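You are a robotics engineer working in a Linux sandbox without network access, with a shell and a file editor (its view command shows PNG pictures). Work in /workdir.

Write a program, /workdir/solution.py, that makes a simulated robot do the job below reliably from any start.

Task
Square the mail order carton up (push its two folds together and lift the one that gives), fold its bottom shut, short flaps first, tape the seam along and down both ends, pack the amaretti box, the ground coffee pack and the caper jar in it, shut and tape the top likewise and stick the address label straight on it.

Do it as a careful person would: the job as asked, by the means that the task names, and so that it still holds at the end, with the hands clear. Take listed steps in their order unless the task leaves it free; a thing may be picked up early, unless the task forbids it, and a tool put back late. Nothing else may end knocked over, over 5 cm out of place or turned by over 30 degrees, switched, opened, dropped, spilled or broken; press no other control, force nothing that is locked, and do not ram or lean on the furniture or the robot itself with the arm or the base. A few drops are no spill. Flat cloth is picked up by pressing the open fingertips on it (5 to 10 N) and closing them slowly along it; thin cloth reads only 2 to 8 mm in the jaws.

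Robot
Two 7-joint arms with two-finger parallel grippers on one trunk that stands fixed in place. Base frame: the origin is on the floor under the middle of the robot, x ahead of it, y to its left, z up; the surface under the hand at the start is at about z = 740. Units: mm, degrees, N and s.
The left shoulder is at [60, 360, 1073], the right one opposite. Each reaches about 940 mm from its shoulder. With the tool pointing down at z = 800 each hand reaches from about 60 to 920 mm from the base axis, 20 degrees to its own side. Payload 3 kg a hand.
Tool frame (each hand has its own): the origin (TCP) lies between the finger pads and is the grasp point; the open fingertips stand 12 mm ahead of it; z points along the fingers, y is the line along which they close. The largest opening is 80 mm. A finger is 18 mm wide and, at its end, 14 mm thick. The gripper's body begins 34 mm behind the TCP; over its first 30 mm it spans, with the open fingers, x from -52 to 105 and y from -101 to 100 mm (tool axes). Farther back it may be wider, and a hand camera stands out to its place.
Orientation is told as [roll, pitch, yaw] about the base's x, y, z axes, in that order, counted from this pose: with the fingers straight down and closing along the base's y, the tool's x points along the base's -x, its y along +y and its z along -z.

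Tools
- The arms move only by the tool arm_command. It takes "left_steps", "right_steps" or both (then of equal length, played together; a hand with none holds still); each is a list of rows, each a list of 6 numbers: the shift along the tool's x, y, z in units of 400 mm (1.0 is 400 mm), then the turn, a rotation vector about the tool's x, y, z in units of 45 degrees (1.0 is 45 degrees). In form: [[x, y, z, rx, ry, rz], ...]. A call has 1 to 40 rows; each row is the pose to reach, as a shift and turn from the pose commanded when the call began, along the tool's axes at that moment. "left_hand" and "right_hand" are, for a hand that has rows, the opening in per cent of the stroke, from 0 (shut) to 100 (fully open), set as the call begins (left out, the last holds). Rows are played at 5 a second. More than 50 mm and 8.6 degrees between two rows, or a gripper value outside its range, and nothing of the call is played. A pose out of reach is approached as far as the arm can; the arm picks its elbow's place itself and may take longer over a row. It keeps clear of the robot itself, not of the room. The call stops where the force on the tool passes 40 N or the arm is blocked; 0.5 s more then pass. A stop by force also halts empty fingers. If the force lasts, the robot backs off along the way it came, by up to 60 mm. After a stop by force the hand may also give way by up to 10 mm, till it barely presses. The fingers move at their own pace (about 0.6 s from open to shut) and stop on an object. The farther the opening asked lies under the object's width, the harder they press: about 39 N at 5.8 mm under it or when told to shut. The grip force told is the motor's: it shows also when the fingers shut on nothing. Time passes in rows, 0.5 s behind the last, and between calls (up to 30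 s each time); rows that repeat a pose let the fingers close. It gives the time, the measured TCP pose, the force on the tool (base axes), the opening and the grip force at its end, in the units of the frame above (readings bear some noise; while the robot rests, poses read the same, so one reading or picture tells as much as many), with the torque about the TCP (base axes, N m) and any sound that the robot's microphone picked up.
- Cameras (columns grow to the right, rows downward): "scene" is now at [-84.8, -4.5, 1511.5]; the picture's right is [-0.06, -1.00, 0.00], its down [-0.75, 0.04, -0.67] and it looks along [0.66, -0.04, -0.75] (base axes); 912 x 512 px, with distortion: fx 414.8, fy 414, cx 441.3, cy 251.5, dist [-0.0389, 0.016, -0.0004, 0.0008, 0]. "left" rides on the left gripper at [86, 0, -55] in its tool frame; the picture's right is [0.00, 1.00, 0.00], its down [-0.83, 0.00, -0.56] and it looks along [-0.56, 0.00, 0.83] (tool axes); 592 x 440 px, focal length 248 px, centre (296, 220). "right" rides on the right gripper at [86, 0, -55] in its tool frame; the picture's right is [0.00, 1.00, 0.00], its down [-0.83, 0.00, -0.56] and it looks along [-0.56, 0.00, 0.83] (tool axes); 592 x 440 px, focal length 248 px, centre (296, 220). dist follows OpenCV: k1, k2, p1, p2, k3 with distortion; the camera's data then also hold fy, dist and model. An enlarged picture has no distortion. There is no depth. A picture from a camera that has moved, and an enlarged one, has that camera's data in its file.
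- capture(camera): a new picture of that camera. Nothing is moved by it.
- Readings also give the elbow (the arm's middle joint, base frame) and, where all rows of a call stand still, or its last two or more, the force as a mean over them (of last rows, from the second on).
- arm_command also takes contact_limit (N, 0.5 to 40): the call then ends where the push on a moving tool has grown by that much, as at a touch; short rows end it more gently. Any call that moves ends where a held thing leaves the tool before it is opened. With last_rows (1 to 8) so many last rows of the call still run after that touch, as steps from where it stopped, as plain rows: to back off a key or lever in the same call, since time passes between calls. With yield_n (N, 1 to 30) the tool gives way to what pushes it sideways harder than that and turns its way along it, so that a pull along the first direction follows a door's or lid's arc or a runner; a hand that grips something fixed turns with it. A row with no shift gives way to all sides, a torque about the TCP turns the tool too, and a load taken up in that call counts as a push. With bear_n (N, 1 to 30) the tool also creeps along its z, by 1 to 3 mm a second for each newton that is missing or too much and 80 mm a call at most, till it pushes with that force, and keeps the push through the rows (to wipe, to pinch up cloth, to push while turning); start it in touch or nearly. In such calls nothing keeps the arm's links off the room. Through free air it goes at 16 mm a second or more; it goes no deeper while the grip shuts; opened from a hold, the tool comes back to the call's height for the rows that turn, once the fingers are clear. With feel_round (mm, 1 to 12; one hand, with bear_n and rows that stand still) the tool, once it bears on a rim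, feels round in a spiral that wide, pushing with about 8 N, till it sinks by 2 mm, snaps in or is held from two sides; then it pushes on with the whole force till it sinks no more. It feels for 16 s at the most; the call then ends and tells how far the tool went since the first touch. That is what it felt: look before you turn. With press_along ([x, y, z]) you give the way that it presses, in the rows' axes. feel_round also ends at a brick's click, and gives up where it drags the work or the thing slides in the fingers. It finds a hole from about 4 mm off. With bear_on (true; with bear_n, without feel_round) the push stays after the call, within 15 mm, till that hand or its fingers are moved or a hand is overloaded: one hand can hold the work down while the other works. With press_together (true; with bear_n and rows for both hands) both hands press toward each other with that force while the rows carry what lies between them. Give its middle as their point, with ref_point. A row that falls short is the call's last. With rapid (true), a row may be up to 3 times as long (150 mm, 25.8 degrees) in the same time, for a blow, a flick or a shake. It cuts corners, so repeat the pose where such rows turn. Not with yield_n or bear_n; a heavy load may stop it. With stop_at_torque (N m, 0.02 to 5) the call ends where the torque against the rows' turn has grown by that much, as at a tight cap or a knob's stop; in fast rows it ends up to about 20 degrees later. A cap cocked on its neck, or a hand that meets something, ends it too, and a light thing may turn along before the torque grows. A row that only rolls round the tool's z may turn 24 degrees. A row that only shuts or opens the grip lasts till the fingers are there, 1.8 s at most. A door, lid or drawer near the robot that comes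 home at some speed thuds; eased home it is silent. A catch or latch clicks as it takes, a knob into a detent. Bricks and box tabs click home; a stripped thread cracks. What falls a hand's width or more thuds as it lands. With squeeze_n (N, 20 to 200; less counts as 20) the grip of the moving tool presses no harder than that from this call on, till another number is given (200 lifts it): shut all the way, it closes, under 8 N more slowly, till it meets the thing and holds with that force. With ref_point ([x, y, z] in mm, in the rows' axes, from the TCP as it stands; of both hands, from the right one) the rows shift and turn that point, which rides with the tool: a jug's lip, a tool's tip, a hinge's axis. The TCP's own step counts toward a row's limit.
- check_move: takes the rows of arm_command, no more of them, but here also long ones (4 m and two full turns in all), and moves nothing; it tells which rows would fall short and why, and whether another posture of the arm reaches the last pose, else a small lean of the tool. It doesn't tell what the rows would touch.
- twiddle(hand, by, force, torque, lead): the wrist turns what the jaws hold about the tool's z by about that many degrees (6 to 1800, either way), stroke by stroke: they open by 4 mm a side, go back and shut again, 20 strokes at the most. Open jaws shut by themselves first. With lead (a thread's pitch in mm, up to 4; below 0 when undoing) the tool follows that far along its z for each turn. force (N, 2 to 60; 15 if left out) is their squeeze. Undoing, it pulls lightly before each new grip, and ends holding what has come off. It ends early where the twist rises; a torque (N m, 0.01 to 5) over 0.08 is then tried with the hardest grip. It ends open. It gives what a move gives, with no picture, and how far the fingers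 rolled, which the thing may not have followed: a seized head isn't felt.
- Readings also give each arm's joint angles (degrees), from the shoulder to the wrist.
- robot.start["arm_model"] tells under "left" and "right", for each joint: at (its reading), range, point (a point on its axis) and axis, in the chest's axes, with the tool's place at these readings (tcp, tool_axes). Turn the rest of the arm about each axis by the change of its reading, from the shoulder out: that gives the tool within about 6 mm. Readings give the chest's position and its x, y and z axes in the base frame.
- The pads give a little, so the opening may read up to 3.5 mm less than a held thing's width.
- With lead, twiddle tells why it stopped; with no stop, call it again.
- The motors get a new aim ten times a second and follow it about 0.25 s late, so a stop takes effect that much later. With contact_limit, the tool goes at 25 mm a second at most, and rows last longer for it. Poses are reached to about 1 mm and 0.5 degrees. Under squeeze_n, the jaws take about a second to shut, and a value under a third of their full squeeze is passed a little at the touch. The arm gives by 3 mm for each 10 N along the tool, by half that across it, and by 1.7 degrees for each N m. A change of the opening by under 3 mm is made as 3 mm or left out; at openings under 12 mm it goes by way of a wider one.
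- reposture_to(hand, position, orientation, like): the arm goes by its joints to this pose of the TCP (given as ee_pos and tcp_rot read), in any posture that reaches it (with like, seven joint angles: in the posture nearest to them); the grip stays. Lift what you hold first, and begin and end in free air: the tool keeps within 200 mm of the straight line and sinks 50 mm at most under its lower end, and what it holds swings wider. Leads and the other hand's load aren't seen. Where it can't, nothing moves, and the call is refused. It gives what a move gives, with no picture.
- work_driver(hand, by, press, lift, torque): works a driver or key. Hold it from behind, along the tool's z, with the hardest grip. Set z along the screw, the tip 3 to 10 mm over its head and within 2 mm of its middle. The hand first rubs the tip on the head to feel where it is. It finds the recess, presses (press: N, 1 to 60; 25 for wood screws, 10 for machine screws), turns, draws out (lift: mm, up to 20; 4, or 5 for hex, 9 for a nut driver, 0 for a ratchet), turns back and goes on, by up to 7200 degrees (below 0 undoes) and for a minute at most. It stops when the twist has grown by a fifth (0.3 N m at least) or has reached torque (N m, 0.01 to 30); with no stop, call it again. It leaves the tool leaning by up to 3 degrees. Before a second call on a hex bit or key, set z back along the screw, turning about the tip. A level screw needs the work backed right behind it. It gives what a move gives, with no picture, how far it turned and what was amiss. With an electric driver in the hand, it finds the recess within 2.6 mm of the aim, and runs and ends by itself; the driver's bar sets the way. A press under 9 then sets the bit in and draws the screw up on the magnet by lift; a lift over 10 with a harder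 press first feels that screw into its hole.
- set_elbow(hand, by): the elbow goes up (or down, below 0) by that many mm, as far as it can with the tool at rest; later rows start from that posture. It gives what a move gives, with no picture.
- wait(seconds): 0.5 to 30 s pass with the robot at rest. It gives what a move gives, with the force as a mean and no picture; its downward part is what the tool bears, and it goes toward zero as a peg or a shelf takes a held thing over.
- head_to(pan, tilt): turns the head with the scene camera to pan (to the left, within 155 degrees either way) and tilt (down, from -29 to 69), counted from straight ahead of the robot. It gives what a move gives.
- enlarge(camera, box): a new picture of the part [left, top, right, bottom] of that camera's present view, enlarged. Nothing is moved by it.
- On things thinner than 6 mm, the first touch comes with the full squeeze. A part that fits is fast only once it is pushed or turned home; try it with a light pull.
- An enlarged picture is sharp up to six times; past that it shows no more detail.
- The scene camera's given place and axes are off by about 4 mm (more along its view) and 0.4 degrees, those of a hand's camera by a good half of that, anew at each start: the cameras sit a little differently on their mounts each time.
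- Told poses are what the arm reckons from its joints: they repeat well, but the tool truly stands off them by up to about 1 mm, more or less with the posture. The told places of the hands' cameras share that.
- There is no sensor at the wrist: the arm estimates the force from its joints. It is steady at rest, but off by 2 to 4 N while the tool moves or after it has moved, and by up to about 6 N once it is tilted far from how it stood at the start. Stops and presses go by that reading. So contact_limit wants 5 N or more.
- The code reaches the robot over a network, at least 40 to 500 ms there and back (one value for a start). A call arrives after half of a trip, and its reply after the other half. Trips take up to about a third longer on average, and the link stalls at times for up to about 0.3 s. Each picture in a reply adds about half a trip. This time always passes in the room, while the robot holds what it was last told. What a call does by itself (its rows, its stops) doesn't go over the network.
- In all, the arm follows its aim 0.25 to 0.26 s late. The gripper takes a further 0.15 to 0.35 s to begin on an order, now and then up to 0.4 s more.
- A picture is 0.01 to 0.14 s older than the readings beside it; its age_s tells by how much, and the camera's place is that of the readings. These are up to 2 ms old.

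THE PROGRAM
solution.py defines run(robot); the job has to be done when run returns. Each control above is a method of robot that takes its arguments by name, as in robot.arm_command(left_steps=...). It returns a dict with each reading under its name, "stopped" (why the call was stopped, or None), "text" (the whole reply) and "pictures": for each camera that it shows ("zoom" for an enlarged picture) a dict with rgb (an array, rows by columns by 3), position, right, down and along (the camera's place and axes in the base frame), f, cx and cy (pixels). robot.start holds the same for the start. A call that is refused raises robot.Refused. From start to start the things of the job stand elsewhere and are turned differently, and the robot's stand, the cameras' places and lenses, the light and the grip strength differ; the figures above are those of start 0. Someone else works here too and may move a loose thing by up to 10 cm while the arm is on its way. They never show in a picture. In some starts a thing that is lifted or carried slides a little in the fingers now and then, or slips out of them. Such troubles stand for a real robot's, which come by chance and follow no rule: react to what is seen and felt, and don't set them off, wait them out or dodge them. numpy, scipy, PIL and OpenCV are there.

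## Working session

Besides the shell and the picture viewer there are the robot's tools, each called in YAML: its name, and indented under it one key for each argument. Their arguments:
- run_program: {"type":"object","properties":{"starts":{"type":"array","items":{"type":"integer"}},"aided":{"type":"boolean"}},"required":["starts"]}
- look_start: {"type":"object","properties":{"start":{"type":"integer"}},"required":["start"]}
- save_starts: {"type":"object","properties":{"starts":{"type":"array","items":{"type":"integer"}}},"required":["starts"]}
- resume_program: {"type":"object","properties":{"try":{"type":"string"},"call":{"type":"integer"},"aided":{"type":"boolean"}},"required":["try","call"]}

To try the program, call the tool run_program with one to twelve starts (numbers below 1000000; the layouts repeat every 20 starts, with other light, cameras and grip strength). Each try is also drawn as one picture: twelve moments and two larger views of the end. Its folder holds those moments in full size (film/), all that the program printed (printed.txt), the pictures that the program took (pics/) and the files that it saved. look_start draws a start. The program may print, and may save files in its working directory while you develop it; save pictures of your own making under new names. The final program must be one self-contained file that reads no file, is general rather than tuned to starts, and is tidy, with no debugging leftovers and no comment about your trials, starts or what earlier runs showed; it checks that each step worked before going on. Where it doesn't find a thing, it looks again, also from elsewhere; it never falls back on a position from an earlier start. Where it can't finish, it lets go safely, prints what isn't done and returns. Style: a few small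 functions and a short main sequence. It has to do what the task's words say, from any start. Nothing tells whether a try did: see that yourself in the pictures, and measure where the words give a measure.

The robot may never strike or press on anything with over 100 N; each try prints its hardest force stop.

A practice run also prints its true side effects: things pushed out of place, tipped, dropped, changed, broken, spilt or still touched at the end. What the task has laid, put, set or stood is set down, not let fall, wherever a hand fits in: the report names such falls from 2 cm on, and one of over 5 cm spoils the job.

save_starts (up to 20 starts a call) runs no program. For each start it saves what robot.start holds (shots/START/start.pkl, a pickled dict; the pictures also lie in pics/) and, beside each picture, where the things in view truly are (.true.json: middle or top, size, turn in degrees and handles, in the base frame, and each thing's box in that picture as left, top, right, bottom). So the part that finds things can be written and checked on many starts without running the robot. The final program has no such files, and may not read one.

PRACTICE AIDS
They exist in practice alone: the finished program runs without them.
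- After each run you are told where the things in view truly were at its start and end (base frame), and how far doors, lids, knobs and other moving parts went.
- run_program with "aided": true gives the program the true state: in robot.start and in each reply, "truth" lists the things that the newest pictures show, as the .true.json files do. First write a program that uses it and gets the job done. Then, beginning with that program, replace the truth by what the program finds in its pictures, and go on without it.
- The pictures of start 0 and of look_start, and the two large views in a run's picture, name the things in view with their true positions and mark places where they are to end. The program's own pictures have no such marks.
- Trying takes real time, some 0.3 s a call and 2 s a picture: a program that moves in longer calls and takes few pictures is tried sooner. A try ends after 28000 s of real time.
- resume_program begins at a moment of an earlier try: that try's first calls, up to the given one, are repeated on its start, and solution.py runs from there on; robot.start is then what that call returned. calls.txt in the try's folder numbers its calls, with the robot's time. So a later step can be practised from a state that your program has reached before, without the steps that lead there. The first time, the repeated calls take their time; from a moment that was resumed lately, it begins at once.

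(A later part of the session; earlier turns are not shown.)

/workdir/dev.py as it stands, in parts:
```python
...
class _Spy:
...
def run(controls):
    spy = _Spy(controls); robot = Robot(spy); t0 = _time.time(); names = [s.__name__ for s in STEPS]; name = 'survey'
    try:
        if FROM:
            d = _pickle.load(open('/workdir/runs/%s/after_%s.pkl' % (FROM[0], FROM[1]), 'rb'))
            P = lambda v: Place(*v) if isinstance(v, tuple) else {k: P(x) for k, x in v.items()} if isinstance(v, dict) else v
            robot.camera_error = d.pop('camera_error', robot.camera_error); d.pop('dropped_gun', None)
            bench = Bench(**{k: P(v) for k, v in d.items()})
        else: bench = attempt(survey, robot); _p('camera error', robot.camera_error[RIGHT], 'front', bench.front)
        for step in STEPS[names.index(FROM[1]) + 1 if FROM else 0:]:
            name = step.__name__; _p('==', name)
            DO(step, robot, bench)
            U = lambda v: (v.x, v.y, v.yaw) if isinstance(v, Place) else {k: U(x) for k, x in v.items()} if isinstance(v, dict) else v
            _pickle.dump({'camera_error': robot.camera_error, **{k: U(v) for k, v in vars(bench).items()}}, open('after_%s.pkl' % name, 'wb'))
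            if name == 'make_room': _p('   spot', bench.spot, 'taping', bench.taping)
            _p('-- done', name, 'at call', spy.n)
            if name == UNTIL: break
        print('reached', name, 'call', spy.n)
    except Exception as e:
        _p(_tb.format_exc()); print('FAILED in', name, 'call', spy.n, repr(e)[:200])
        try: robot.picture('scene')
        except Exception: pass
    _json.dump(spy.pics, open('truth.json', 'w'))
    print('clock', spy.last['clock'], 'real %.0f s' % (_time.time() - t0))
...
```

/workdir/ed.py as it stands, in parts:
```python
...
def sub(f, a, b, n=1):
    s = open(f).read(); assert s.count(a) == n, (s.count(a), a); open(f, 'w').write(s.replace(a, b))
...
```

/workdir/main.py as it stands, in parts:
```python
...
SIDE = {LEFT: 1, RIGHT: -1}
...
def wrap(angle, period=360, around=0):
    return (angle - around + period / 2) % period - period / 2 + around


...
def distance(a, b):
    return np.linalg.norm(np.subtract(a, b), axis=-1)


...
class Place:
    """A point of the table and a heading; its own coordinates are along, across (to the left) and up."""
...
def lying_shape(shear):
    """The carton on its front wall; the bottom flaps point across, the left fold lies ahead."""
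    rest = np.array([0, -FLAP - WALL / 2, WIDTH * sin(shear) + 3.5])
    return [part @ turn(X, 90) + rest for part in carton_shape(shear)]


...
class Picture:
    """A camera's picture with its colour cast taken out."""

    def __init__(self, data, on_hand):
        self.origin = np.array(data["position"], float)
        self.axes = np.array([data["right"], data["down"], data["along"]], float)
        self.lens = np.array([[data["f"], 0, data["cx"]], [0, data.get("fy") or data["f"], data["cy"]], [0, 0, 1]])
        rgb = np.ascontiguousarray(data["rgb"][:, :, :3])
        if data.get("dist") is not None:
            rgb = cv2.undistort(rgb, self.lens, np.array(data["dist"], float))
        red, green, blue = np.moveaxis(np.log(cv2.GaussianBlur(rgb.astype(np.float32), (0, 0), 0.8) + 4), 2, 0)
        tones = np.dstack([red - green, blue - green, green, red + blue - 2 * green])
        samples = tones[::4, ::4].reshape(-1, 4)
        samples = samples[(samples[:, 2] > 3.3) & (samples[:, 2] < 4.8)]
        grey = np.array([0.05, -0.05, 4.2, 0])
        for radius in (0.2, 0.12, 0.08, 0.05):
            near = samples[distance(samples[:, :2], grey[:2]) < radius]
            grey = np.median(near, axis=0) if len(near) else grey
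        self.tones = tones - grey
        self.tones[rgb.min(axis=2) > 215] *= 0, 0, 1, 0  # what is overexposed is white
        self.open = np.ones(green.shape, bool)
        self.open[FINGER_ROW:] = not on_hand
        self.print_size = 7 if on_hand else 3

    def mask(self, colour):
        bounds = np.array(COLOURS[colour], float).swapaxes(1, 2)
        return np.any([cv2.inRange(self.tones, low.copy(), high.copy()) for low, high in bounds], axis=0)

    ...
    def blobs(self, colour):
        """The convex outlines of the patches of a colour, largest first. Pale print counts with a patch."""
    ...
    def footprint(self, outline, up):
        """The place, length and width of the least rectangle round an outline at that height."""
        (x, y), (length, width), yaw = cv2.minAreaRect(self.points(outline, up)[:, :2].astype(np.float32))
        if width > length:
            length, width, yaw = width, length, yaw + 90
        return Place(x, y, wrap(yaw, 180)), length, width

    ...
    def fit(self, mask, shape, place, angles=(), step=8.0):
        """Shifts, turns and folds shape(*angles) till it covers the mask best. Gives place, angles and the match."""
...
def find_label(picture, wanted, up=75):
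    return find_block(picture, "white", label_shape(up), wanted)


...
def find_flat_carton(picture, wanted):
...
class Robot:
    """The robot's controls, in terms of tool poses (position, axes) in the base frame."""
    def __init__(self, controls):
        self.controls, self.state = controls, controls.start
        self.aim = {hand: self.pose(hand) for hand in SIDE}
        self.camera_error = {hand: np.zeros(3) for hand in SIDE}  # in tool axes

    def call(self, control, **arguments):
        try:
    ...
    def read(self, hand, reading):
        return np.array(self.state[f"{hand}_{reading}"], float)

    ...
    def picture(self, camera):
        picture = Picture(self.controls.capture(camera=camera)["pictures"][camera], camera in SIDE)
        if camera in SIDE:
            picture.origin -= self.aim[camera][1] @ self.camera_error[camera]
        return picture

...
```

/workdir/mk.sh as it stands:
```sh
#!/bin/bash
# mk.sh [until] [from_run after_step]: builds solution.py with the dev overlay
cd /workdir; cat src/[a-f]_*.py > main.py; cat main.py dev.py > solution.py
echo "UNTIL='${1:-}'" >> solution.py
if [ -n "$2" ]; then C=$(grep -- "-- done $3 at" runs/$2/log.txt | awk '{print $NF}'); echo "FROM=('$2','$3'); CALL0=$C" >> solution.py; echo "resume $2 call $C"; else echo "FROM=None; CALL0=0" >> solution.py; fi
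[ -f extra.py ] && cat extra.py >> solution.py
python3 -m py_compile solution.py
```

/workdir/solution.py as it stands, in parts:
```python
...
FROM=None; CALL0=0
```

```bash
cd /workdir; cat runs/095_start113/log.txt | cut -c1-200 | head -40; ls runs/095_start113 | head -50
```

```text
[1] rest:495 t=2 l p[ 449.9  419.6 1099.5] r[0 0 0] F[ 0.  -0.9  0.1] T[ 11 -16  -9] o80.0 g0 e1389 | r p[ 449.4 -560.3 1099.6] r[0 0 0] F[ 0.6 -0.3  2.1] T[-11   2   2] o80.0 g0 e1396 [  0 -29  -8 14
[3] picture scene I[684.0, -132.0, 818.0] -95.0 
[4] search:583 t=7 r p[ 726.1 -209.2 1110.5] r[0 0 0] F[0.9 1.7 1.3] T[-37   6   1] o80.0 g0 e1328  
[5] picture right bbf=0 btf=0 bw=178 fbf=0 ftf=0 lbf=0 ltf=0 lw=2 rbf=0 I[684.0, -132.0, 818.0] -95.0 
[6] search:583 t=9 r p[ 637.1 -207.  1109.7] r[0 0 0] F[ 0.3 -0.9  1.2] T[-8 -5 -1] o80.0 g0 e1376  
[7] picture right bbf=0 btf=0 bw=178 fbf=0 ftf=0 lbf=0 ltf=0 lw=2 rbf=0 I[684.0, -132.0, 818.0] -95.0 
[8] search:583 t=11 r p[ 726.8  -98.2 1110.5] r[0 0 0] F[ 0.8  0.8 -1.1] T[-19  15  -4] o80.0 g0 e1298  
[9] picture right bbf=0 btf=0 bw=178 fbf=0 ftf=0 lbf=0 ltf=0 lw=2 I[684.0, -132.0, 818.0] -95.0 
[10] search:583 t=14 r p[ 726.6 -316.1 1109.8] r[0 0 0] F[ 0.7 -1.6  1.7] T[ -1 -15   3] o80.0 g0 e1340  
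[11] picture right bbf=0 btf=0 bw=178 fbf=0 ftf=0 lbf=0 ltf=0 lw=2 rbf=0 I[684.0, -132.0, 818.0] -95.0 
[12] search:583 t=15 r p[ 785.6 -206.9 1109.4] r[0 0 0] F[ 0.  -0.2  0.8] T[-17 -10  -1] o80.0 g0 e1264  
[13] picture right bbf=0 btf=0 bw=178 fbf=0 ftf=0 lbf=0 ltf=0 lw=2 rbf=0 I[684.0, -132.0, 818.0] -95.0 
[14] search:583 t=18 r p[ 537.8 -206.9 1109.9] r[0 0 0] F[0.7 0.6 2.3] T[-24  -2   0] o80.0 g0 e1398  
[15] picture right bbf=0 bw=178 fbf=0 lbf=0 lw=2 rbf=0 I[684.0, -132.0, 818.0] -95.0 
!! TROUBLE <run_path>.Trouble: the flat carton is not to be seen
[16] picture scene bbf=0 bw=178 fbf=0 lbf=0 lw=2 rbf=0 I[684.0, -132.0, 818.0] -95.0 
[17] let_go:506 t=20 l p[ 450.1  419.8 1099.8] r[0 0 0] F[ 0.5 -0.9  0.4] T[ 3 18 -5] o80.0 g0 e1390  
[18] let_go:507 t=22 l p[ 450.3  419.8 1159.5] r[0 0 0] F[0.6 0.1 0.2] T[  2 -11 -17] o80.0 g0 e1387  
[19] let_go:506 t=25 r p[ 536.6 -206.8 1110. ] r[0 0 0] F[2.  0.1 2.1] T[-12  10   1] o80.0 g0 e1398  
[20] let_go:507 t=27 r p[ 536.6 -207.5 1169.8] r[0 0 0] F[ 0.1 -1.6  0. ] T[  6  -7 -11] o80.0 g0 e1399  
[21] rest:495 t=28 l p[ 450.1  419.7 1099.4] r[0 0 0] F[ 0.3 -1.4 -0.1] T[ 26   2 -22] o80.0 g0 e1390 [  0 -28  -8 143  -4  66  -5] 
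[22] rest:495 t=30 r p[ 448.9 -560.4 1100.7] r[0 0 0] F[ 0.5 -0.7 -0.1] T[-7  8 -3] o80.0 g0 e1395 [ -6 -22 -20 136  -8  65 -21] 
[23] rest:495 t=31 l p[ 450.2  419.7 1099.6] r[0 0 0] F[ 0.4 -0.8 -0.7] T[ 2  6 -7] o80.0 g0 e1390 | r p[ 449.2 -560.4 1100.4] r[0 0 0] F[ 0.9 -1.5  0.2] T[-5 15  0] o80.0 g0 e1395 [  0 -28  -8 143  -
[25] picture scene I[684.0, -132.0, 818.0] -95.0 
[26] search:583 t=35 r p[ 726.7 -207.  1110.5] r[0 0 0] F[ 0.3 -0.4  1. ] T[-16   5   7] o80.0 g0 e1327  
[27] picture right bbf=0 btf=0 bw=178 fbf=0 ftf=0 lbf=0 ltf=0 lw=2 rbf=0 I[684.0, -132.0, 818.0] -95.0 
[28] search:583 t=36 r p[ 636.6 -206.5 1109.6] r[0 0 0] F[ 0.8 -0.8  1.9] T[8 2 8] o80.0 g0 e1377  
[29] picture right bbf=0 btf=0 bw=178 fbf=0 ftf=0 lbf=0 ltf=0 lw=2 rbf=0 I[684.0, -132.0, 818.0] -95.0 
[30] search:583 t=38 r p[ 726.8  -96.4 1110.1] r[0 0 0] F[ 0.5 -0.7  0.5] T[-18   1   7] o80.0 g0 e1297  
[31] picture right bbf=0 btf=0 bw=178 fbf=0 ftf=0 lbf=0 ltf=0 lw=2 I[684.0, -132.0, 818.0] -95.0 
[32] search:583 t=40 r p[ 726.9 -316.4 1110.3] r[0 0 0] F[1.6 0.8 0.8] T[-21  11   2] o80.0 g0 e1340  
[33] picture right bbf=0 btf=0 bw=178 fbf=0 ftf=0 lbf=0 ltf=0 lw=2 rbf=0 I[684.0, -132.0, 818.0] -95.0 
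[34] search:583 t=41 r p[ 784.9 -207.1 1110.3] r[0 0 0] F[ 0.5 -1.   0.6] T[ -2 -14  -9] o80.0 g0 e1265  
[35] picture right bbf=0 btf=0 bw=178 fbf=0 ftf=0 lbf=0 ltf=0 lw=2 rbf=0 I[684.0, -132.0, 818.0] -95.0 
[36] search:583 t=43 r p[ 537.5 -205.7 1109.6] r[0 0 0] F[-1.3  0.1  1.6] T[-23 -13  -6] o80.0 g0 e1397  
[37] picture right bbf=0 bw=178 fbf=0 lbf=0 lw=2 rbf=0 I[684.0, -132.0, 818.0] -95.0 
!! TROUBLE <run_path>.Trouble: the flat carton is not to be seen
[38] picture scene bbf=0 bw=178 fbf=0 lbf=0 lw=2 rbf=0 I[684.0, -132.0, 818.0] -95.0 
[39] let_go:506 t=46 l p[ 449.8  419.9 1099.5] r[0 0 0] F[ 0.4  0.2 -0.9] T[ -3  -7 -20] o80.0 g0 e1389  
[40] let_go:507 t=48 l p[ 449.6  420.2 1160. ] r[0 0 0] F[-0.4 -1.3 -1.2] T[ 26  -6 -24] o80.0 g0 e1387  
calls.txt
film
film.png
log.txt
p003_scene.json
p003_scene.png
p005_right.json
p005_right.png
p007_right.json
p007_right.png
p009_right.json
p009_right.png
p011_right.json
p011_right.png
p013_right.json
p013_right.png
p015_right.json
p015_right.png
p016_scene.json
p016_scene.png
p025_scene.json
p025_scene.png
p027_right.json
p027_right.png
p029_right.json
p029_right.png
p031_right.json
p031_right.png
p033_right.json
p033_right.png
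p035_right.json
p035_right.png
p037_right.json
p037_right.png
p038_scene.json
p038_scene.png
p047_scene.json
p047_scene.png
p049_right.json
p049_right.png
p051_right.json
p051_right.png
p053_right.json
p053_right.png
p055_right.json
p055_right.png
p057_right.json
p057_right.png
p059_right.json
p059_right.png
```

```bash
cd /workdir; cat tmask.py; cat > tflat.py <<'E'
import sys, json, cv2, numpy as np
from main import *
def load(f):
    d = json.load(open(f[:-4] + '.json')); d['rgb'] = cv2.imread(f)[:, :, ::-1]
    if 'f' not in d: d['f'] = d['fx']
    return Picture(d, 'scene' not in f), cv2.imread(f)
out=[]
for f in sys.argv[1:]:
    p, im = load(f)
    for o in p.blobs('card')[:2]:
        pl, l, w = p.footprint(o, 8); print(f, pl, round(l), round(w), p.fit(p.mask('card'), lambda: lying_shape(2), Place(pl.x, pl.y, wrap(pl.yaw,180,80)))[2])
    m = np.dstack([p.mask('card')*255, p.mask('carton')*255, p.mask('carton')*255]).astype(np.uint8)
    out.append(np.hstack([cv2.resize(im,(592,440)), cv2.resize(m,(592,440))]))
cv2.imwrite('v/m.png', np.vstack(out))
E
python3 tflat.py runs/095_start113/p005_right.png runs/095_start113/p007_right.png
```

```text
import sys, json, cv2, numpy as np
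from main import *
def load(f):
    d = json.load(open(f[:-4] + '.json')); d['rgb'] = cv2.imread(f)[:, :, ::-1]
    return Picture(d, 'scene' not in f)
if __name__ == '__main__':
    rows = []
    for f in sys.argv[2:]:
        p = load(f); im = cv2.imread(f); mk = p.carton_mask(sys.argv[1] == '1')
        o = im.copy(); o[mk] = (0.5 * o[mk] + (0, 0, 127)).astype(np.uint8)
        rows.append(np.hstack([im[:300], o[:300]]))
    cv2.imwrite('v/m.png', np.vstack(rows))
runs/095_start113/p005_right.png Place(x=1139.994140625, y=-931.6634521484375, yaw=-33.9257926940918) 201 46 0.4472049689440994
runs/095_start113/p007_right.png Place(x=1196.0994873046875, y=-1002.7149047851562, yaw=-41.43279266357422) 395 64 0.0
runs/095_start113/p007_right.png Place(x=508.1132507324219, y=54.46875762939453, yaw=-89.96393024176359) 43 23 0.0
```

View /workdir/v/m.png

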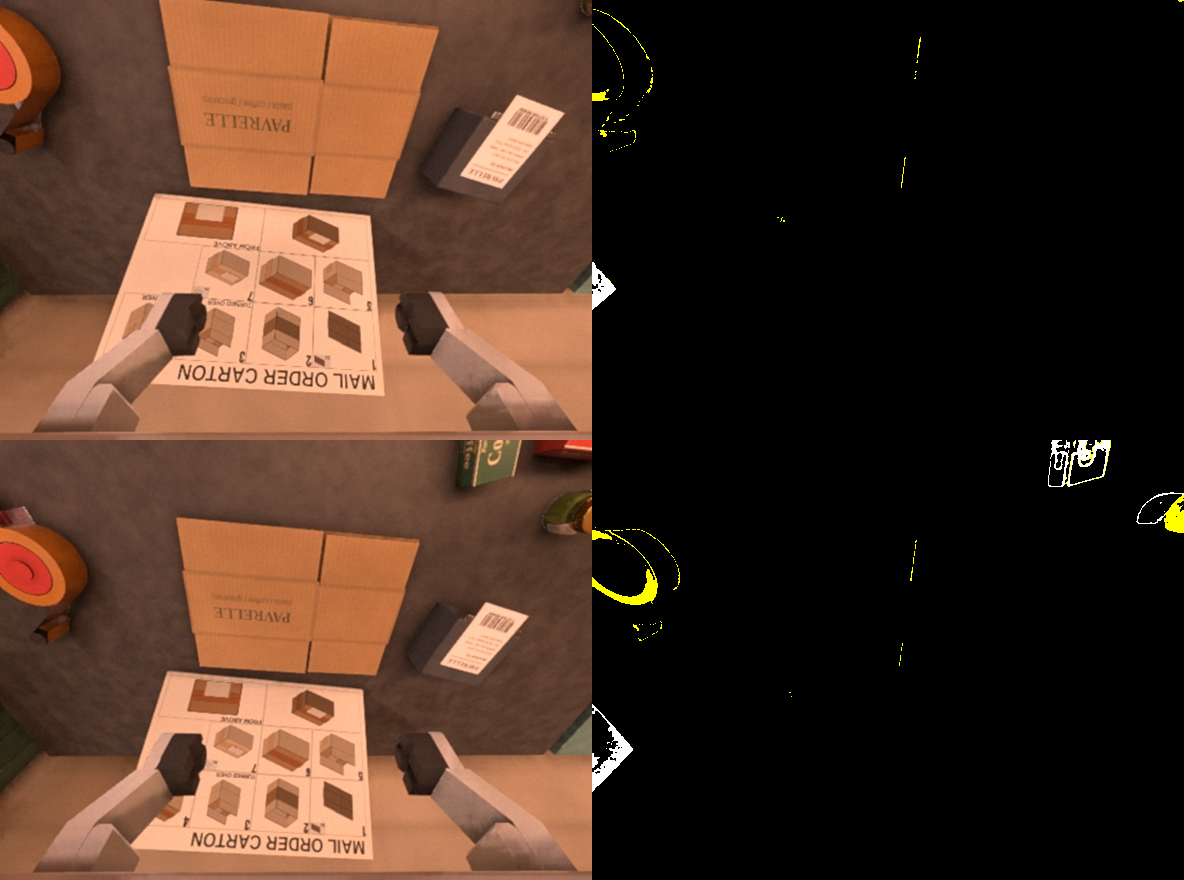

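```bash
cd /workdir; cat > tgrey.py <<'E'
import sys, json, cv2, glob, numpy as np
np.set_printoptions(precision=2, suppress=True, linewidth=200)
def tones(f):
    rgb = cv2.imread(f)[:, :, ::-1]
    red, green, blue = np.moveaxis(np.log(cv2.GaussianBlur(rgb.astype(np.float32), (0, 0), 0.8) + 4), 2, 0)
    return np.dstack([red - green, blue - green, green, red + blue - 2 * green])
def grey(t):
    samples = t[::4, ::4].reshape(-1, 4)
    samples = samples[(samples[:, 2] > 3.3) & (samples[:, 2] < 4.8)]
    g = np.array([0.05, -0.05, 4.2, 0]); n=[]
    for radius in (0.2, 0.12, 0.08, 0.05):
        near = samples[np.linalg.norm(samples[:, :2]- g[:2],axis=1) < radius]
        g = np.median(near, axis=0) if len(near) else g; n.append(len(near))
    return g, n
if __name__=='__main__':
    for f in sys.argv[1:]:
        print(f, *grey(tones(f)))
E
python3 tgrey.py runs/095_start113/p00[357]*.png; python3 -c "
from tgrey import *
t=tones('runs/095_start113/p005_right.png'); print('table',np.median(t[100:150,90:150].reshape(-1,4),0),'card',np.median(t[20:50,200:300].reshape(-1,4),0), 'white', np.median(t[245:270,140:190].reshape(-1,4),0))
"; ls shots | wc -l; ls shots/0 shots/0/pics; for r in runs/09[05]_start*; do for c in scene right left; do f=$(ls $r/pics/*_$c.png 2>/dev/null | head -1); [ -n "$f" ] && python3 tgrey.py $f; done; done
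```

```text
runs/095_start113/p003_scene.png [ 0.06 -0.08  4.35 -0.02] [7533, 7133, 6573, 5443]
runs/095_start113/p005_right.png [ 0.06 -0.23  4.1  -0.18] [11, 17, 14, 12]
runs/095_start113/p007_right.png [ 0.05 -0.23  4.59 -0.18] [35, 45, 43, 40]
table [ 0.35 -0.2   4.22  0.15] card [ 0.52 -0.53  4.8  -0.01] white [ 0.33 -0.24  5.21  0.09]
20
shots/0:
pics
start.pkl

shots/0/pics:
000_left.json
000_left.png
000_left.true.json
000_right.json
000_right.png
000_right.true.json
000_scene.json
000_scene.png
000_scene.true.json
runs/090_start100/pics/000_scene.png [ 0.11 -0.14  4.02 -0.03] [9545, 9795, 9033, 7091]
runs/090_start100/pics/000_right.png [ 0.06 -0.09  4.21 -0.03] [8476, 8026, 7771, 7113]
runs/090_start100/pics/000_left.png [ 0.03 -0.07  4.41 -0.05] [7994, 7615, 7314, 7032]
runs/090_start101/pics/000_scene.png [ 0.03 -0.08  4.23 -0.05] [8627, 7986, 7048, 5547]
runs/090_start101/pics/000_right.png [ 0.04 -0.07  4.35 -0.03] [9163, 8358, 7861, 6223]
runs/090_start101/pics/000_left.png [ 0.03 -0.07  4.23 -0.04] [8687, 8090, 7435, 5868]
runs/090_start102/pics/000_scene.png [ 0.03 -0.08  4.07 -0.05] [9964, 8083, 6632, 5795]
runs/090_start102/pics/000_right.png [ 0.04 -0.06  4.2  -0.02] [5588, 5165, 4907, 4483]
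runs/090_start102/pics/000_left.png [ 0.01 -0.07  4.37 -0.05] [8726, 8431, 8178, 7813]
runs/090_start103/pics/000_scene.png [ 0.11 -0.1   4.17  0.01] [8069, 7910, 7112, 5598]
runs/090_start103/pics/000_right.png [ 0.06 -0.07  4.26 -0.01] [8085, 7685, 7189, 6269]
runs/090_start103/pics/000_left.png [ 0.06 -0.1   4.39 -0.04] [8474, 8113, 7810, 7100]
runs/090_start104/pics/000_scene.png [ 0.07 -0.09  4.24 -0.02] [7452, 7144, 6488, 5448]
runs/090_start104/pics/000_right.png [ 0.06 -0.05  4.31  0.  ] [8489, 7799, 7287, 6511]
runs/090_start104/pics/000_left.png [ 0.06 -0.09  4.4  -0.03] [7632, 7367, 7159, 6552]
runs/090_start105/pics/000_scene.png [ 0.05 -0.07  3.94 -0.02] [13375, 11818, 7612, 6059]
runs/090_start105/pics/000_right.png [ 0.06 -0.06  4.19 -0.01] [7322, 6522, 5965, 5081]
runs/090_start105/pics/000_left.png [ 0.04 -0.06  4.27 -0.02] [7574, 7104, 6533, 5728]
runs/090_start106/pics/000_scene.png [ 0.07 -0.06  4.09  0.01] [10430, 8866, 6801, 4621]
runs/090_start106/pics/000_right.png [ 0.05 -0.01  4.    0.04] [7894, 6640, 6019, 3890]
runs/090_start106/pics/000_left.png [ 0.04 -0.05  4.29 -0.01] [6942, 6489, 5885, 5042]
runs/090_start108/pics/000_scene.png [-0.02 -0.08  4.38 -0.1 ] [10188, 8692, 5435, 2854]
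runs/090_start108/pics/000_right.png [ 0.03 -0.07  4.4  -0.04] [5134, 4826, 4322, 3629]
runs/090_start108/pics/000_left.png [ 0.05 -0.1   4.36 -0.05] [5651, 5355, 4732, 3623]
runs/090_start109/pics/000_scene.png [ 0.05 -0.03  4.04  0.02] [11613, 8876, 8164, 6376]
runs/090_start109/pics/000_right.png [ 0.05 -0.07  4.17 -0.02] [8489, 7766, 7388, 6293]
runs/090_start109/pics/000_left.png [ 0.04 -0.1   4.34 -0.06] [8848, 8479, 8221, 7694]
runs/090_start110/pics/000_scene.png [ 0.04 -0.04  4.04  0.  ] [13832, 11162, 9306, 6255]
runs/090_start110/pics/000_right.png [0.02 0.01 4.16 0.03] [7846, 6539, 5065, 3982]
runs/090_start110/pics/000_left.png [ 0.07 -0.09  4.25 -0.02] [8026, 7386, 6585, 5751]
runs/090_start114/pics/000_scene.png [ 0.02 -0.02  3.91 -0.  ] [12775, 10652, 8617, 6009]
runs/090_start114/pics/000_right.png [0.02 0.03 4.27 0.05] [7766, 7034, 5965, 4380]
runs/090_start114/pics/000_left.png [ 0.06 -0.07  4.25 -0.01] [8335, 7603, 6601, 5888]
runs/090_start117/pics/000_scene.png [ 0.06 -0.1   4.24 -0.04] [9590, 8571, 6827, 5211]
runs/090_start117/pics/000_right.png [ 0.1 -0.1  4.2 -0. ] [6553, 6213, 5494, 4063]
runs/090_start117/pics/000_left.png [ 0.09 -0.13  4.4  -0.04] [7964, 7850, 7359, 6530]
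runs/095_start101/pics/000_scene.png [ 0.03 -0.08  4.23 -0.05] [8627, 7986, 7048, 5547]
runs/095_start101/pics/000_right.png [ 0.04 -0.07  4.35 -0.03] [9163, 8358, 7861, 6223]
runs/095_start101/pics/000_left.png [ 0.03 -0.07  4.23 -0.04] [8687, 8090, 7435, 5868]
runs/095_start107/pics/000_scene.png [ 0.08 -0.09  4.16 -0.01] [8148, 7389, 6753, 5455]
runs/095_start107/pics/000_right.png [ 0.13 -0.08  4.3   0.05] [5838, 5770, 5458, 4983]
runs/095_start107/pics/000_left.png [ 0.11 -0.14  4.5  -0.02] [7410, 7428, 7159, 6781]
runs/095_start108/pics/000_scene.png [-0.02 -0.08  4.38 -0.1 ] [10188, 8692, 5435, 2854]
runs/095_start108/pics/000_right.png [ 0.03 -0.07  4.4  -0.04] [5134, 4826, 4322, 3629]
runs/095_start108/pics/000_left.png [ 0.05 -0.1   4.36 -0.05] [5651, 5355, 4732, 3623]
runs/095_start111/pics/000_scene.png [ 0.06 -0.05  4.2   0.01] [10472, 8964, 6687, 5347]
runs/095_start111/pics/000_right.png [ 0.04 -0.02  4.36  0.01] [6064, 5532, 5122, 4500]
runs/095_start111/pics/000_left.png [ 0.07 -0.07  4.25 -0.  ] [8302, 7874, 7473, 6565]
runs/095_start112/pics/000_scene.png [ 0.07 -0.06  4.09  0.01] [10194, 9157, 6941, 4405]
runs/095_start112/pics/000_right.png [ 0.09 -0.07  4.34  0.02] [7336, 7133, 6614, 5101]
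runs/095_start112/pics/000_left.png [ 0.08 -0.11  4.31 -0.03] [8574, 8370, 7693, 6530]
runs/095_start113/pics/000_scene.png [ 0.06 -0.08  4.21 -0.02] [7942, 7349, 6430, 5125]
runs/095_start113/pics/000_right.png [ 0.05 -0.05  4.2   0.  ] [0, 0, 0, 0]
runs/095_start113/pics/000_left.png [ 0.04 -0.05  4.53 -0.01] [7278, 7054, 6845, 6485]
runs/095_start114/pics/000_scene.png [ 0.02 -0.02  3.91 -0.  ] [12775, 10652, 8617, 6009]
runs/095_start114/pics/000_right.png [0.02 0.03 4.27 0.05] [7766, 7034, 5965, 4380]
runs/095_start114/pics/000_left.png [ 0.06 -0.07  4.25 -0.01] [8335, 7603, 6601, 5888]
runs/095_start115/pics/000_scene.png [ 0.07 -0.1   4.12 -0.02] [9586, 8976, 7297, 5004]
runs/095_start115/pics/000_right.png [ 0.01 -0.05  4.19 -0.03] [7146, 6607, 5934, 3598]
runs/095_start115/pics/000_left.png [ 0.07 -0.12  4.37 -0.05] [7082, 6892, 6520, 5391]
runs/095_start116/pics/000_scene.png [ 0.1  -0.06  4.1   0.03] [10303, 9158, 8472, 7278]
runs/095_start116/pics/000_right.png [ 0.07 -0.07  4.17  0.  ] [9037, 8102, 7735, 7017]
runs/095_start116/pics/000_left.png [ 0.05 -0.09  4.28 -0.03] [7962, 7547, 7274, 6836]
runs/095_start117/pics/000_scene.png [ 0.06 -0.1   4.24 -0.04] [9590, 8571, 6827, 5211]
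runs/095_start117/pics/000_right.png [ 0.1 -0.1  4.2 -0. ] [6553, 6213, 5494, 4063]
runs/095_start117/pics/000_left.png [ 0.09 -0.13  4.4  -0.04] [7964, 7850, 7359, 6530]
runs/095_start118/pics/000_scene.png [ 0.07 -0.09  4.1  -0.02] [10410, 9417, 7155, 5310]
runs/095_start118/pics/000_right.png [ 0.08 -0.09  4.15 -0.01] [6803, 6386, 5765, 4917]
runs/095_start118/pics/000_left.png [ 0.08 -0.1   4.18 -0.02] [8205, 7806, 7220, 6196]
runs/095_start119/pics/000_scene.png [ 0.05 -0.08  3.93 -0.03] [11608, 9686, 7463, 4647]
runs/095_start119/pics/000_right.png [ 0.06 -0.04  4.06  0.01] [8794, 7687, 6851, 4272]
runs/095_start119/pics/000_left.png [ 0.08 -0.11  4.21 -0.04] [7747, 7147, 5783, 4641]
```

save_starts:
  starts: [500,501,502,503,504,505,506,507,508,509,510,511,512,513,514,515,516,517,518,519]

```text
shots/500: start.pkl, pics/000_scene.true.json, pics/000_right.true.json, pics/000_left.true.json
shots/501: start.pkl, pics/000_scene.true.json, pics/000_right.true.json, pics/000_left.true.json
shots/502: start.pkl, pics/000_scene.true.json, pics/000_right.true.json, pics/000_left.true.json
shots/503: start.pkl, pics/000_scene.true.json, pics/000_right.true.json, pics/000_left.true.json
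shots/504: start.pkl, pics/000_scene.true.json, pics/000_right.true.json, pics/000_left.true.json
shots/505: start.pkl, pics/000_scene.true.json, pics/000_right.true.json, pics/000_left.true.json
shots/506: start.pkl, pics/000_scene.true.json, pics/000_right.true.json, pics/000_left.true.json
shots/507: start.pkl, pics/000_scene.true.json, pics/000_right.true.json, pics/000_left.true.json
shots/508: start.pkl, pics/000_scene.true.json, pics/000_right.true.json, pics/000_left.true.json
shots/509: start.pkl, pics/000_scene.true.json, pics/000_right.true.json, pics/000_left.true.json
shots/510: start.pkl, pics/000_scene.true.json, pics/000_right.true.json, pics/000_left.true.json
shots/511: start.pkl, pics/000_scene.true.json, pics/000_right.true.json, pics/000_left.true.json
shots/512: start.pkl, pics/000_scene.true.json, pics/000_right.true.json, pics/000_left.true.json
shots/513: start.pkl, pics/000_scene.true.json, pics/000_right.true.json, pics/000_left.true.json
shots/514: start.pkl, pics/000_scene.true.json, pics/000_right.true.json, pics/000_left.true.json
shots/515: start.pkl, pics/000_scene.true.json, pics/000_right.true.json, pics/000_left.true.json
shots/516: start.pkl, pics/000_scene.true.json, pics/000_right.true.json, pics/000_left.true.json
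shots/517: start.pkl, pics/000_scene.true.json, pics/000_right.true.json, pics/000_left.true.json
shots/518: start.pkl, pics/000_scene.true.json, pics/000_right.true.json, pics/000_left.true.json
shots/519: start.pkl, pics/000_scene.true.json, pics/000_right.true.json, pics/000_left.true.json
```

save_starts:
  starts: [520,521,522,523,524,525,526,527,528,529,530,531,532,533,534,535,536,537,538,539]

```text
shots/520: start.pkl, pics/000_scene.true.json, pics/000_right.true.json, pics/000_left.true.json
shots/521: start.pkl, pics/000_scene.true.json, pics/000_right.true.json, pics/000_left.true.json
shots/522: start.pkl, pics/000_scene.true.json, pics/000_right.true.json, pics/000_left.true.json
shots/523: start.pkl, pics/000_scene.true.json, pics/000_right.true.json, pics/000_left.true.json
shots/524: start.pkl, pics/000_scene.true.json, pics/000_right.true.json, pics/000_left.true.json
shots/525: start.pkl, pics/000_scene.true.json, pics/000_right.true.json, pics/000_left.true.json
shots/526: start.pkl, pics/000_scene.true.json, pics/000_right.true.json, pics/000_left.true.json
shots/527: start.pkl, pics/000_scene.true.json, pics/000_right.true.json, pics/000_left.true.json
shots/528: start.pkl, pics/000_scene.true.json, pics/000_right.true.json, pics/000_left.true.json
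shots/529: start.pkl, pics/000_scene.true.json, pics/000_right.true.json, pics/000_left.true.json
shots/530: start.pkl, pics/000_scene.true.json, pics/000_right.true.json, pics/000_left.true.json
shots/531: start.pkl, pics/000_scene.true.json, pics/000_right.true.json, pics/000_left.true.json
shots/532: start.pkl, pics/000_scene.true.json, pics/000_right.true.json, pics/000_left.true.json
shots/533: start.pkl, pics/000_scene.true.json, pics/000_right.true.json, pics/000_left.true.json
shots/534: start.pkl, pics/000_scene.true.json, pics/000_right.true.json, pics/000_left.true.json
shots/535: start.pkl, pics/000_scene.true.json, pics/000_right.true.json, pics/000_left.true.json
shots/536: start.pkl, pics/000_scene.true.json, pics/000_right.true.json, pics/000_left.true.json
shots/537: start.pkl, pics/000_scene.true.json, pics/000_right.true.json, pics/000_left.true.json
shots/538: start.pkl, pics/000_scene.true.json, pics/000_right.true.json, pics/000_left.true.json
shots/539: start.pkl, pics/000_scene.true.json, pics/000_right.true.json, pics/000_left.true.json
```

save_starts:
  starts: [540,541,542,543,544,545,546,547,548,549,550,551,552,553,554,555,556,557,558,559]

```text
shots/540: start.pkl, pics/000_scene.true.json, pics/000_right.true.json, pics/000_left.true.json
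shots/541: start.pkl, pics/000_scene.true.json, pics/000_right.true.json, pics/000_left.true.json
shots/542: start.pkl, pics/000_scene.true.json, pics/000_right.true.json, pics/000_left.true.json
shots/543: start.pkl, pics/000_scene.true.json, pics/000_right.true.json, pics/000_left.true.json
shots/544: start.pkl, pics/000_scene.true.json, pics/000_right.true.json, pics/000_left.true.json
shots/545: start.pkl, pics/000_scene.true.json, pics/000_right.true.json, pics/000_left.true.json
shots/546: start.pkl, pics/000_scene.true.json, pics/000_right.true.json, pics/000_left.true.json
shots/547: start.pkl, pics/000_scene.true.json, pics/000_right.true.json, pics/000_left.true.json
shots/548: start.pkl, pics/000_scene.true.json, pics/000_right.true.json, pics/000_left.true.json
shots/549: start.pkl, pics/000_scene.true.json, pics/000_right.true.json, pics/000_left.true.json
shots/550: start.pkl, pics/000_scene.true.json, pics/000_right.true.json, pics/000_left.true.json
shots/551: start.pkl, pics/000_scene.true.json, pics/000_right.true.json, pics/000_left.true.json
shots/552: start.pkl, pics/000_scene.true.json, pics/000_right.true.json, pics/000_left.true.json
shots/553: start.pkl, pics/000_scene.true.json, pics/000_right.true.json, pics/000_left.true.json
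shots/554: start.pkl, pics/000_scene.true.json, pics/000_right.true.json, pics/000_left.true.json
shots/555: start.pkl, pics/000_scene.true.json, pics/000_right.true.json, pics/000_left.true.json
shots/556: start.pkl, pics/000_scene.true.json, pics/000_right.true.json, pics/000_left.true.json
shots/557: start.pkl, pics/000_scene.true.json, pics/000_right.true.json, pics/000_left.true.json
shots/558: start.pkl, pics/000_scene.true.json, pics/000_right.true.json, pics/000_left.true.json
shots/559: start.pkl, pics/000_scene.true.json, pics/000_right.true.json, pics/000_left.true.json
```

save_starts:
  starts: [560,561,562,563,564,565,566,567,568,569,570,571,572,573,574,575,576,577,578,579]

```text
shots/560: start.pkl, pics/000_scene.true.json, pics/000_right.true.json, pics/000_left.true.json
shots/561: start.pkl, pics/000_scene.true.json, pics/000_right.true.json, pics/000_left.true.json
shots/562: start.pkl, pics/000_scene.true.json, pics/000_right.true.json, pics/000_left.true.json
shots/563: start.pkl, pics/000_scene.true.json, pics/000_right.true.json, pics/000_left.true.json
shots/564: start.pkl, pics/000_scene.true.json, pics/000_right.true.json, pics/000_left.true.json
shots/565: start.pkl, pics/000_scene.true.json, pics/000_right.true.json, pics/000_left.true.json
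shots/566: start.pkl, pics/000_scene.true.json, pics/000_right.true.json, pics/000_left.true.json
shots/567: start.pkl, pics/000_scene.true.json, pics/000_right.true.json, pics/000_left.true.json
shots/568: start.pkl, pics/000_scene.true.json, pics/000_right.true.json, pics/000_left.true.json
shots/569: start.pkl, pics/000_scene.true.json, pics/000_right.true.json, pics/000_left.true.json
shots/570: start.pkl, pics/000_scene.true.json, pics/000_right.true.json, pics/000_left.true.json
shots/571: start.pkl, pics/000_scene.true.json, pics/000_right.true.json, pics/000_left.true.json
shots/572: start.pkl, pics/000_scene.true.json, pics/000_right.true.json, pics/000_left.true.json
shots/573: start.pkl, pics/000_scene.true.json, pics/000_right.true.json, pics/000_left.true.json
shots/574: start.pkl, pics/000_scene.true.json, pics/000_right.true.json, pics/000_left.true.json
shots/575: start.pkl, pics/000_scene.true.json, pics/000_right.true.json, pics/000_left.true.json
shots/576: start.pkl, pics/000_scene.true.json, pics/000_right.true.json, pics/000_left.true.json
shots/577: start.pkl, pics/000_scene.true.json, pics/000_right.true.json, pics/000_left.true.json
shots/578: start.pkl, pics/000_scene.true.json, pics/000_right.true.json, pics/000_left.true.json
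shots/579: start.pkl, pics/000_scene.true.json, pics/000_right.true.json, pics/000_left.true.json
```

save_starts:
  starts: [580,581,582,583,584,585,586,587,588,589,590,591,592,593,594,595,596,597,598,599]

```text
shots/580: start.pkl, pics/000_scene.true.json, pics/000_right.true.json, pics/000_left.true.json
shots/581: start.pkl, pics/000_scene.true.json, pics/000_right.true.json, pics/000_left.true.json
shots/582: start.pkl, pics/000_scene.true.json, pics/000_right.true.json, pics/000_left.true.json
shots/583: start.pkl, pics/000_scene.true.json, pics/000_right.true.json, pics/000_left.true.json
shots/584: start.pkl, pics/000_scene.true.json, pics/000_right.true.json, pics/000_left.true.json
shots/585: start.pkl, pics/000_scene.true.json, pics/000_right.true.json, pics/000_left.true.json
shots/586: start.pkl, pics/000_scene.true.json, pics/000_right.true.json, pics/000_left.true.json
shots/587: start.pkl, pics/000_scene.true.json, pics/000_right.true.json, pics/000_left.true.json
shots/588: start.pkl, pics/000_scene.true.json, pics/000_right.true.json, pics/000_left.true.json
shots/589: start.pkl, pics/000_scene.true.json, pics/000_right.true.json, pics/000_left.true.json
shots/590: start.pkl, pics/000_scene.true.json, pics/000_right.true.json, pics/000_left.true.json
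shots/591: start.pkl, pics/000_scene.true.json, pics/000_right.true.json, pics/000_left.true.json
shots/592: start.pkl, pics/000_scene.true.json, pics/000_right.true.json, pics/000_left.true.json
shots/593: start.pkl, pics/000_scene.true.json, pics/000_right.true.json, pics/000_left.true.json
shots/594: start.pkl, pics/000_scene.true.json, pics/000_right.true.json, pics/000_left.true.json
shots/595: start.pkl, pics/000_scene.true.json, pics/000_right.true.json, pics/000_left.true.json
shots/596: start.pkl, pics/000_scene.true.json, pics/000_right.true.json, pics/000_left.true.json
shots/597: start.pkl, pics/000_scene.true.json, pics/000_right.true.json, pics/000_left.true.json
shots/598: start.pkl, pics/000_scene.true.json, pics/000_right.true.json, pics/000_left.true.json
shots/599: start.pkl, pics/000_scene.true.json, pics/000_right.true.json, pics/000_left.true.json
```

```bash
cd /workdir; ls shots | wc -l
```

```text
120
```

```bash
cd /workdir; cat > tcast.py <<'E'
from tgrey import *
rows=[]
for s in sorted(glob.glob('shots/*'), key=lambda s:int(s[6:])):
    for c in ('scene','right','left'):
        f='%s/pics/000_%s.png'%(s,c); t=tones(f); im=cv2.imread(f)
        sm=t[::4,::4].reshape(-1,4)
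        H,xe,ye=np.histogram2d(sm[:,0],sm[:,1],bins=100,range=[[-1,1],[-1,1]])
        H=cv2.GaussianBlur(H,(0,0),1.5); i,j=np.unravel_index(H.argmax(),H.shape)
        mode=np.array([xe[i]+.01,ye[j]+.01]); near=sm[np.linalg.norm(sm[:,:2]-mode,axis=1)<0.05]
        g,n=grey(t); gr=cv2.cvtColor(im,cv2.COLOR_BGR2GRAY).astype(np.float32)
        lap=np.abs(cv2.Laplacian(gr,cv2.CV_32F))
        rows.append((s[6:],c,*mode,np.median(near[:,2]),*g[:3],n[-1],np.median(lap),np.percentile(lap,99.5), gr.mean()))
import pickle; pickle.dump(rows,open('v/cast.pkl','wb'))
for c in ('scene','right','left'):
    A=np.array([r[2:] for r in rows if r[1]==c]); med=np.median(A,0); mad=1.48*np.median(abs(A-med),0)+1e-3
    print(c,'med',med,'\n  min',A.min(0),'\n  max',A.max(0))
    for r in rows:
        if r[1]==c and (abs(np.array(r[2:])-med)/mad>3.5).any(): print('   ',r[0],np.array(r[2:]))
E
python3 tcast.py
```

```text
scene med [   0.05   -0.07    4.97    0.06   -0.09    4.12 5904.5     3.    104.5   108.35] 
  min [  -0.03   -0.15    4.35   -0.03   -0.17    3.86 2744.      2.     53.     78.67] 
  max [   0.13   -0.01    5.3     0.13   -0.01    4.39 8829.      6.    172.    136.  ]
    580 [   0.07   -0.09    4.41    0.09   -0.09    4.19 7662.      2.     73.    108.36]
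    593 [   0.09   -0.13    4.35    0.1    -0.14    4.19 5277.      4.    139.    117.44]
right med [   0.05   -0.08    4.33    0.05   -0.07    4.26 5631.5     3.     99.5   100.59] 
  min [  -0.15   -0.15    4.06   -0.14   -0.14    4.01 3566.      2.     31.     78.21] 
  max [   0.13    0.07    5.07    0.13    0.06    4.56 8575.      6.    295.    134.96]
    3 [  -0.15    0.05    4.34   -0.14    0.05    4.32 7196.      4.    133.    106.62]
    6 [   0.07   -0.07    4.6     0.07   -0.07    4.56 3982.      2.    117.    134.96]
    530 [   0.05   -0.07    5.07    0.05   -0.03    4.15 3855.      4.     70.    113.12]
    570 [   0.03   -0.07    4.77    0.02   -0.03    4.19 4479.      2.     55.    106.74]
left med [   0.07   -0.09    4.38    0.07   -0.1     4.33 6476.      3.    133.5   107.5 ] 
  min [  -0.03   -0.19    4.11   -0.03   -0.18    4.1  4176.      2.     38.     83.46] 
  max [   0.21   -0.01    4.65    0.2    -0.      4.55 8878.      6.    373.    145.66]
    550 [   0.21   -0.19    4.35    0.2    -0.18    4.31 5352.      5.     58.    110.36]
```

```bash
cd /workdir; cp -r src src_095; cat ed.py; python3 - <<'E'
from ed import *
sub(V, '''    """A camera's picture with its colour cast taken out."""

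    def __init__(self, data, on_hand):''', '''    """A camera's picture with its colour cast taken out; grey is about how that camera shows the table."""

    def __init__(self, data, on_hand, grey=None):''')
sub(V, '''        grey = np.array([0.05, -0.05, 4.2, 0])
        for radius in (0.2, 0.12, 0.08, 0.05):
            near = samples[distance(samples[:, :2], grey[:2]) < radius]
            grey = np.median(near, axis=0) if len(near) else grey
        self.tones = tones - grey
''', '''        self.grey = np.median(samples, axis=0) if grey is None else grey
        for radius in (0.2, 0.12, 0.08, 0.05):
            near = samples[distance(samples[:, :2], self.grey[:2]) < radius]
            self.grey = np.median(near, axis=0) if len(near) else self.grey
        self.tones = tones - self.grey
''')
sub(M, '''        self.camera_error = {hand: np.zeros(3) for hand in SIDE}  # in tool axes
''', '''        self.camera_error = {hand: np.zeros(3) for hand in SIDE}  # in tool axes
        self.greys = {camera: Picture(data, camera in SIDE).grey for camera, data in self.state["pictures"].items()}
''')
sub(M, '''        picture = Picture(self.controls.capture(camera=camera)["pictures"][camera], camera in SIDE)
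''', '''        picture = Picture(self.controls.capture(camera=camera)["pictures"][camera], camera in SIDE, self.greys[camera])
''')
s=open('dev.py').read()
s=s.replace("""    spy = _Spy(controls); robot = Robot(spy);""","""    spy = _Spy(controls)
    if FROM:
        def _first(c):
            f = '/workdir/runs/%s/pics/000_%s' % (FROM[0], c); d = _json.load(open(f + '.json')); d['rgb'] = cv2.imread(f + '.png')[:, :, ::-1]; d.setdefault('f', d.get('fx')); return d
        spy.start = {**spy.start, 'pictures': {c: _first(c) for c in ('scene', 'left', 'right')}}
    robot = Robot(spy);""")
open('dev.py','w').write(s)
E
./mk.sh; cat > tcast2.py <<'E'
import pickle, glob
from main import *
import tgrey
bad=0
for s in sorted(glob.glob('shots/*'), key=lambda s:int(s[6:])):
    st=pickle.load(open(s+'/start.pkl','rb'))
    for c,d in st['pictures'].items():
        g=Picture(d,c in SIDE).grey; g0,_=tgrey.grey(tgrey.tones('%s/pics/000_%s.png'%(s,c)))
        if abs(g-g0)[:2].max()>0.015 or abs(g-g0)[2]>0.06: print(s,c,g,g0)
E
python3 tcast2.py; python3 - <<'E'
import json, cv2
from main import *
def L(f,g=None):
    d = json.load(open(f + '.json')); d['rgb'] = cv2.imread(f+'.png')[:, :, ::-1]; return Picture(d, True, g)
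g=L('runs/095_start113/pics/000_right').grey; print(g)
for n in (5,7,9,11):
    p=L('runs/095_start113/p%03d_right'%n,g); print(p.grey, find_flat_carton(p,lambda q:True), find_label(p,lambda q:True))
E
```

```text
V, M, P, E, F, G = ['/workdir/src/%s.py' % n for n in ('b_vision', 'c_motion', 'd_plan', 'e_steps', 'f_main', 'a_geometry')]
def sub(f, a, b, n=1):
    s = open(f).read(); assert s.count(a) == n, (s.count(a), a); open(f, 'w').write(s.replace(a, b))
def cut(f, a, b, new):
    s = open(f).read(); i = s.index(a); j = s.index(b, i + 1) if b else len(s); open(f, 'w').write(s[:i] + new + s[j:])
shots/562 right [ 0.17 -0.27  4.46 -0.1 ] [ 0.1  -0.13  4.1  -0.03]
[ 0.3570981  -0.2171297   4.373873    0.13733768]
[ 0.3804798  -0.25426674  4.1645474   0.12817574] Place(x=np.float64(727.229736328125), y=np.float64(-211.08248901367188), yaw=np.float64(84.80547180175782)) None
[ 0.37336683 -0.24411774  4.172041    0.1318531 ] Place(x=np.float64(727.319580078125), y=np.float64(-210.70474243164062), yaw=np.float64(85.04990692138674)) None
[ 0.3852992  -0.2598343   4.10672     0.12600493] Place(x=np.float64(727.3463745117188), y=np.float64(-210.718017578125), yaw=np.float64(84.96657867431641)) Place(x=np.float64(751.682373046875), y=np.float64(91.69486999511719), yaw=np.float64(-15.7974838256836))
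[ 0.37441802 -0.23915601  4.1093607   0.1353674 ] Place(x=np.float64(727.14794921875), y=np.float64(-210.1006622314453), yaw=np.float64(85.11459655761719)) None
```

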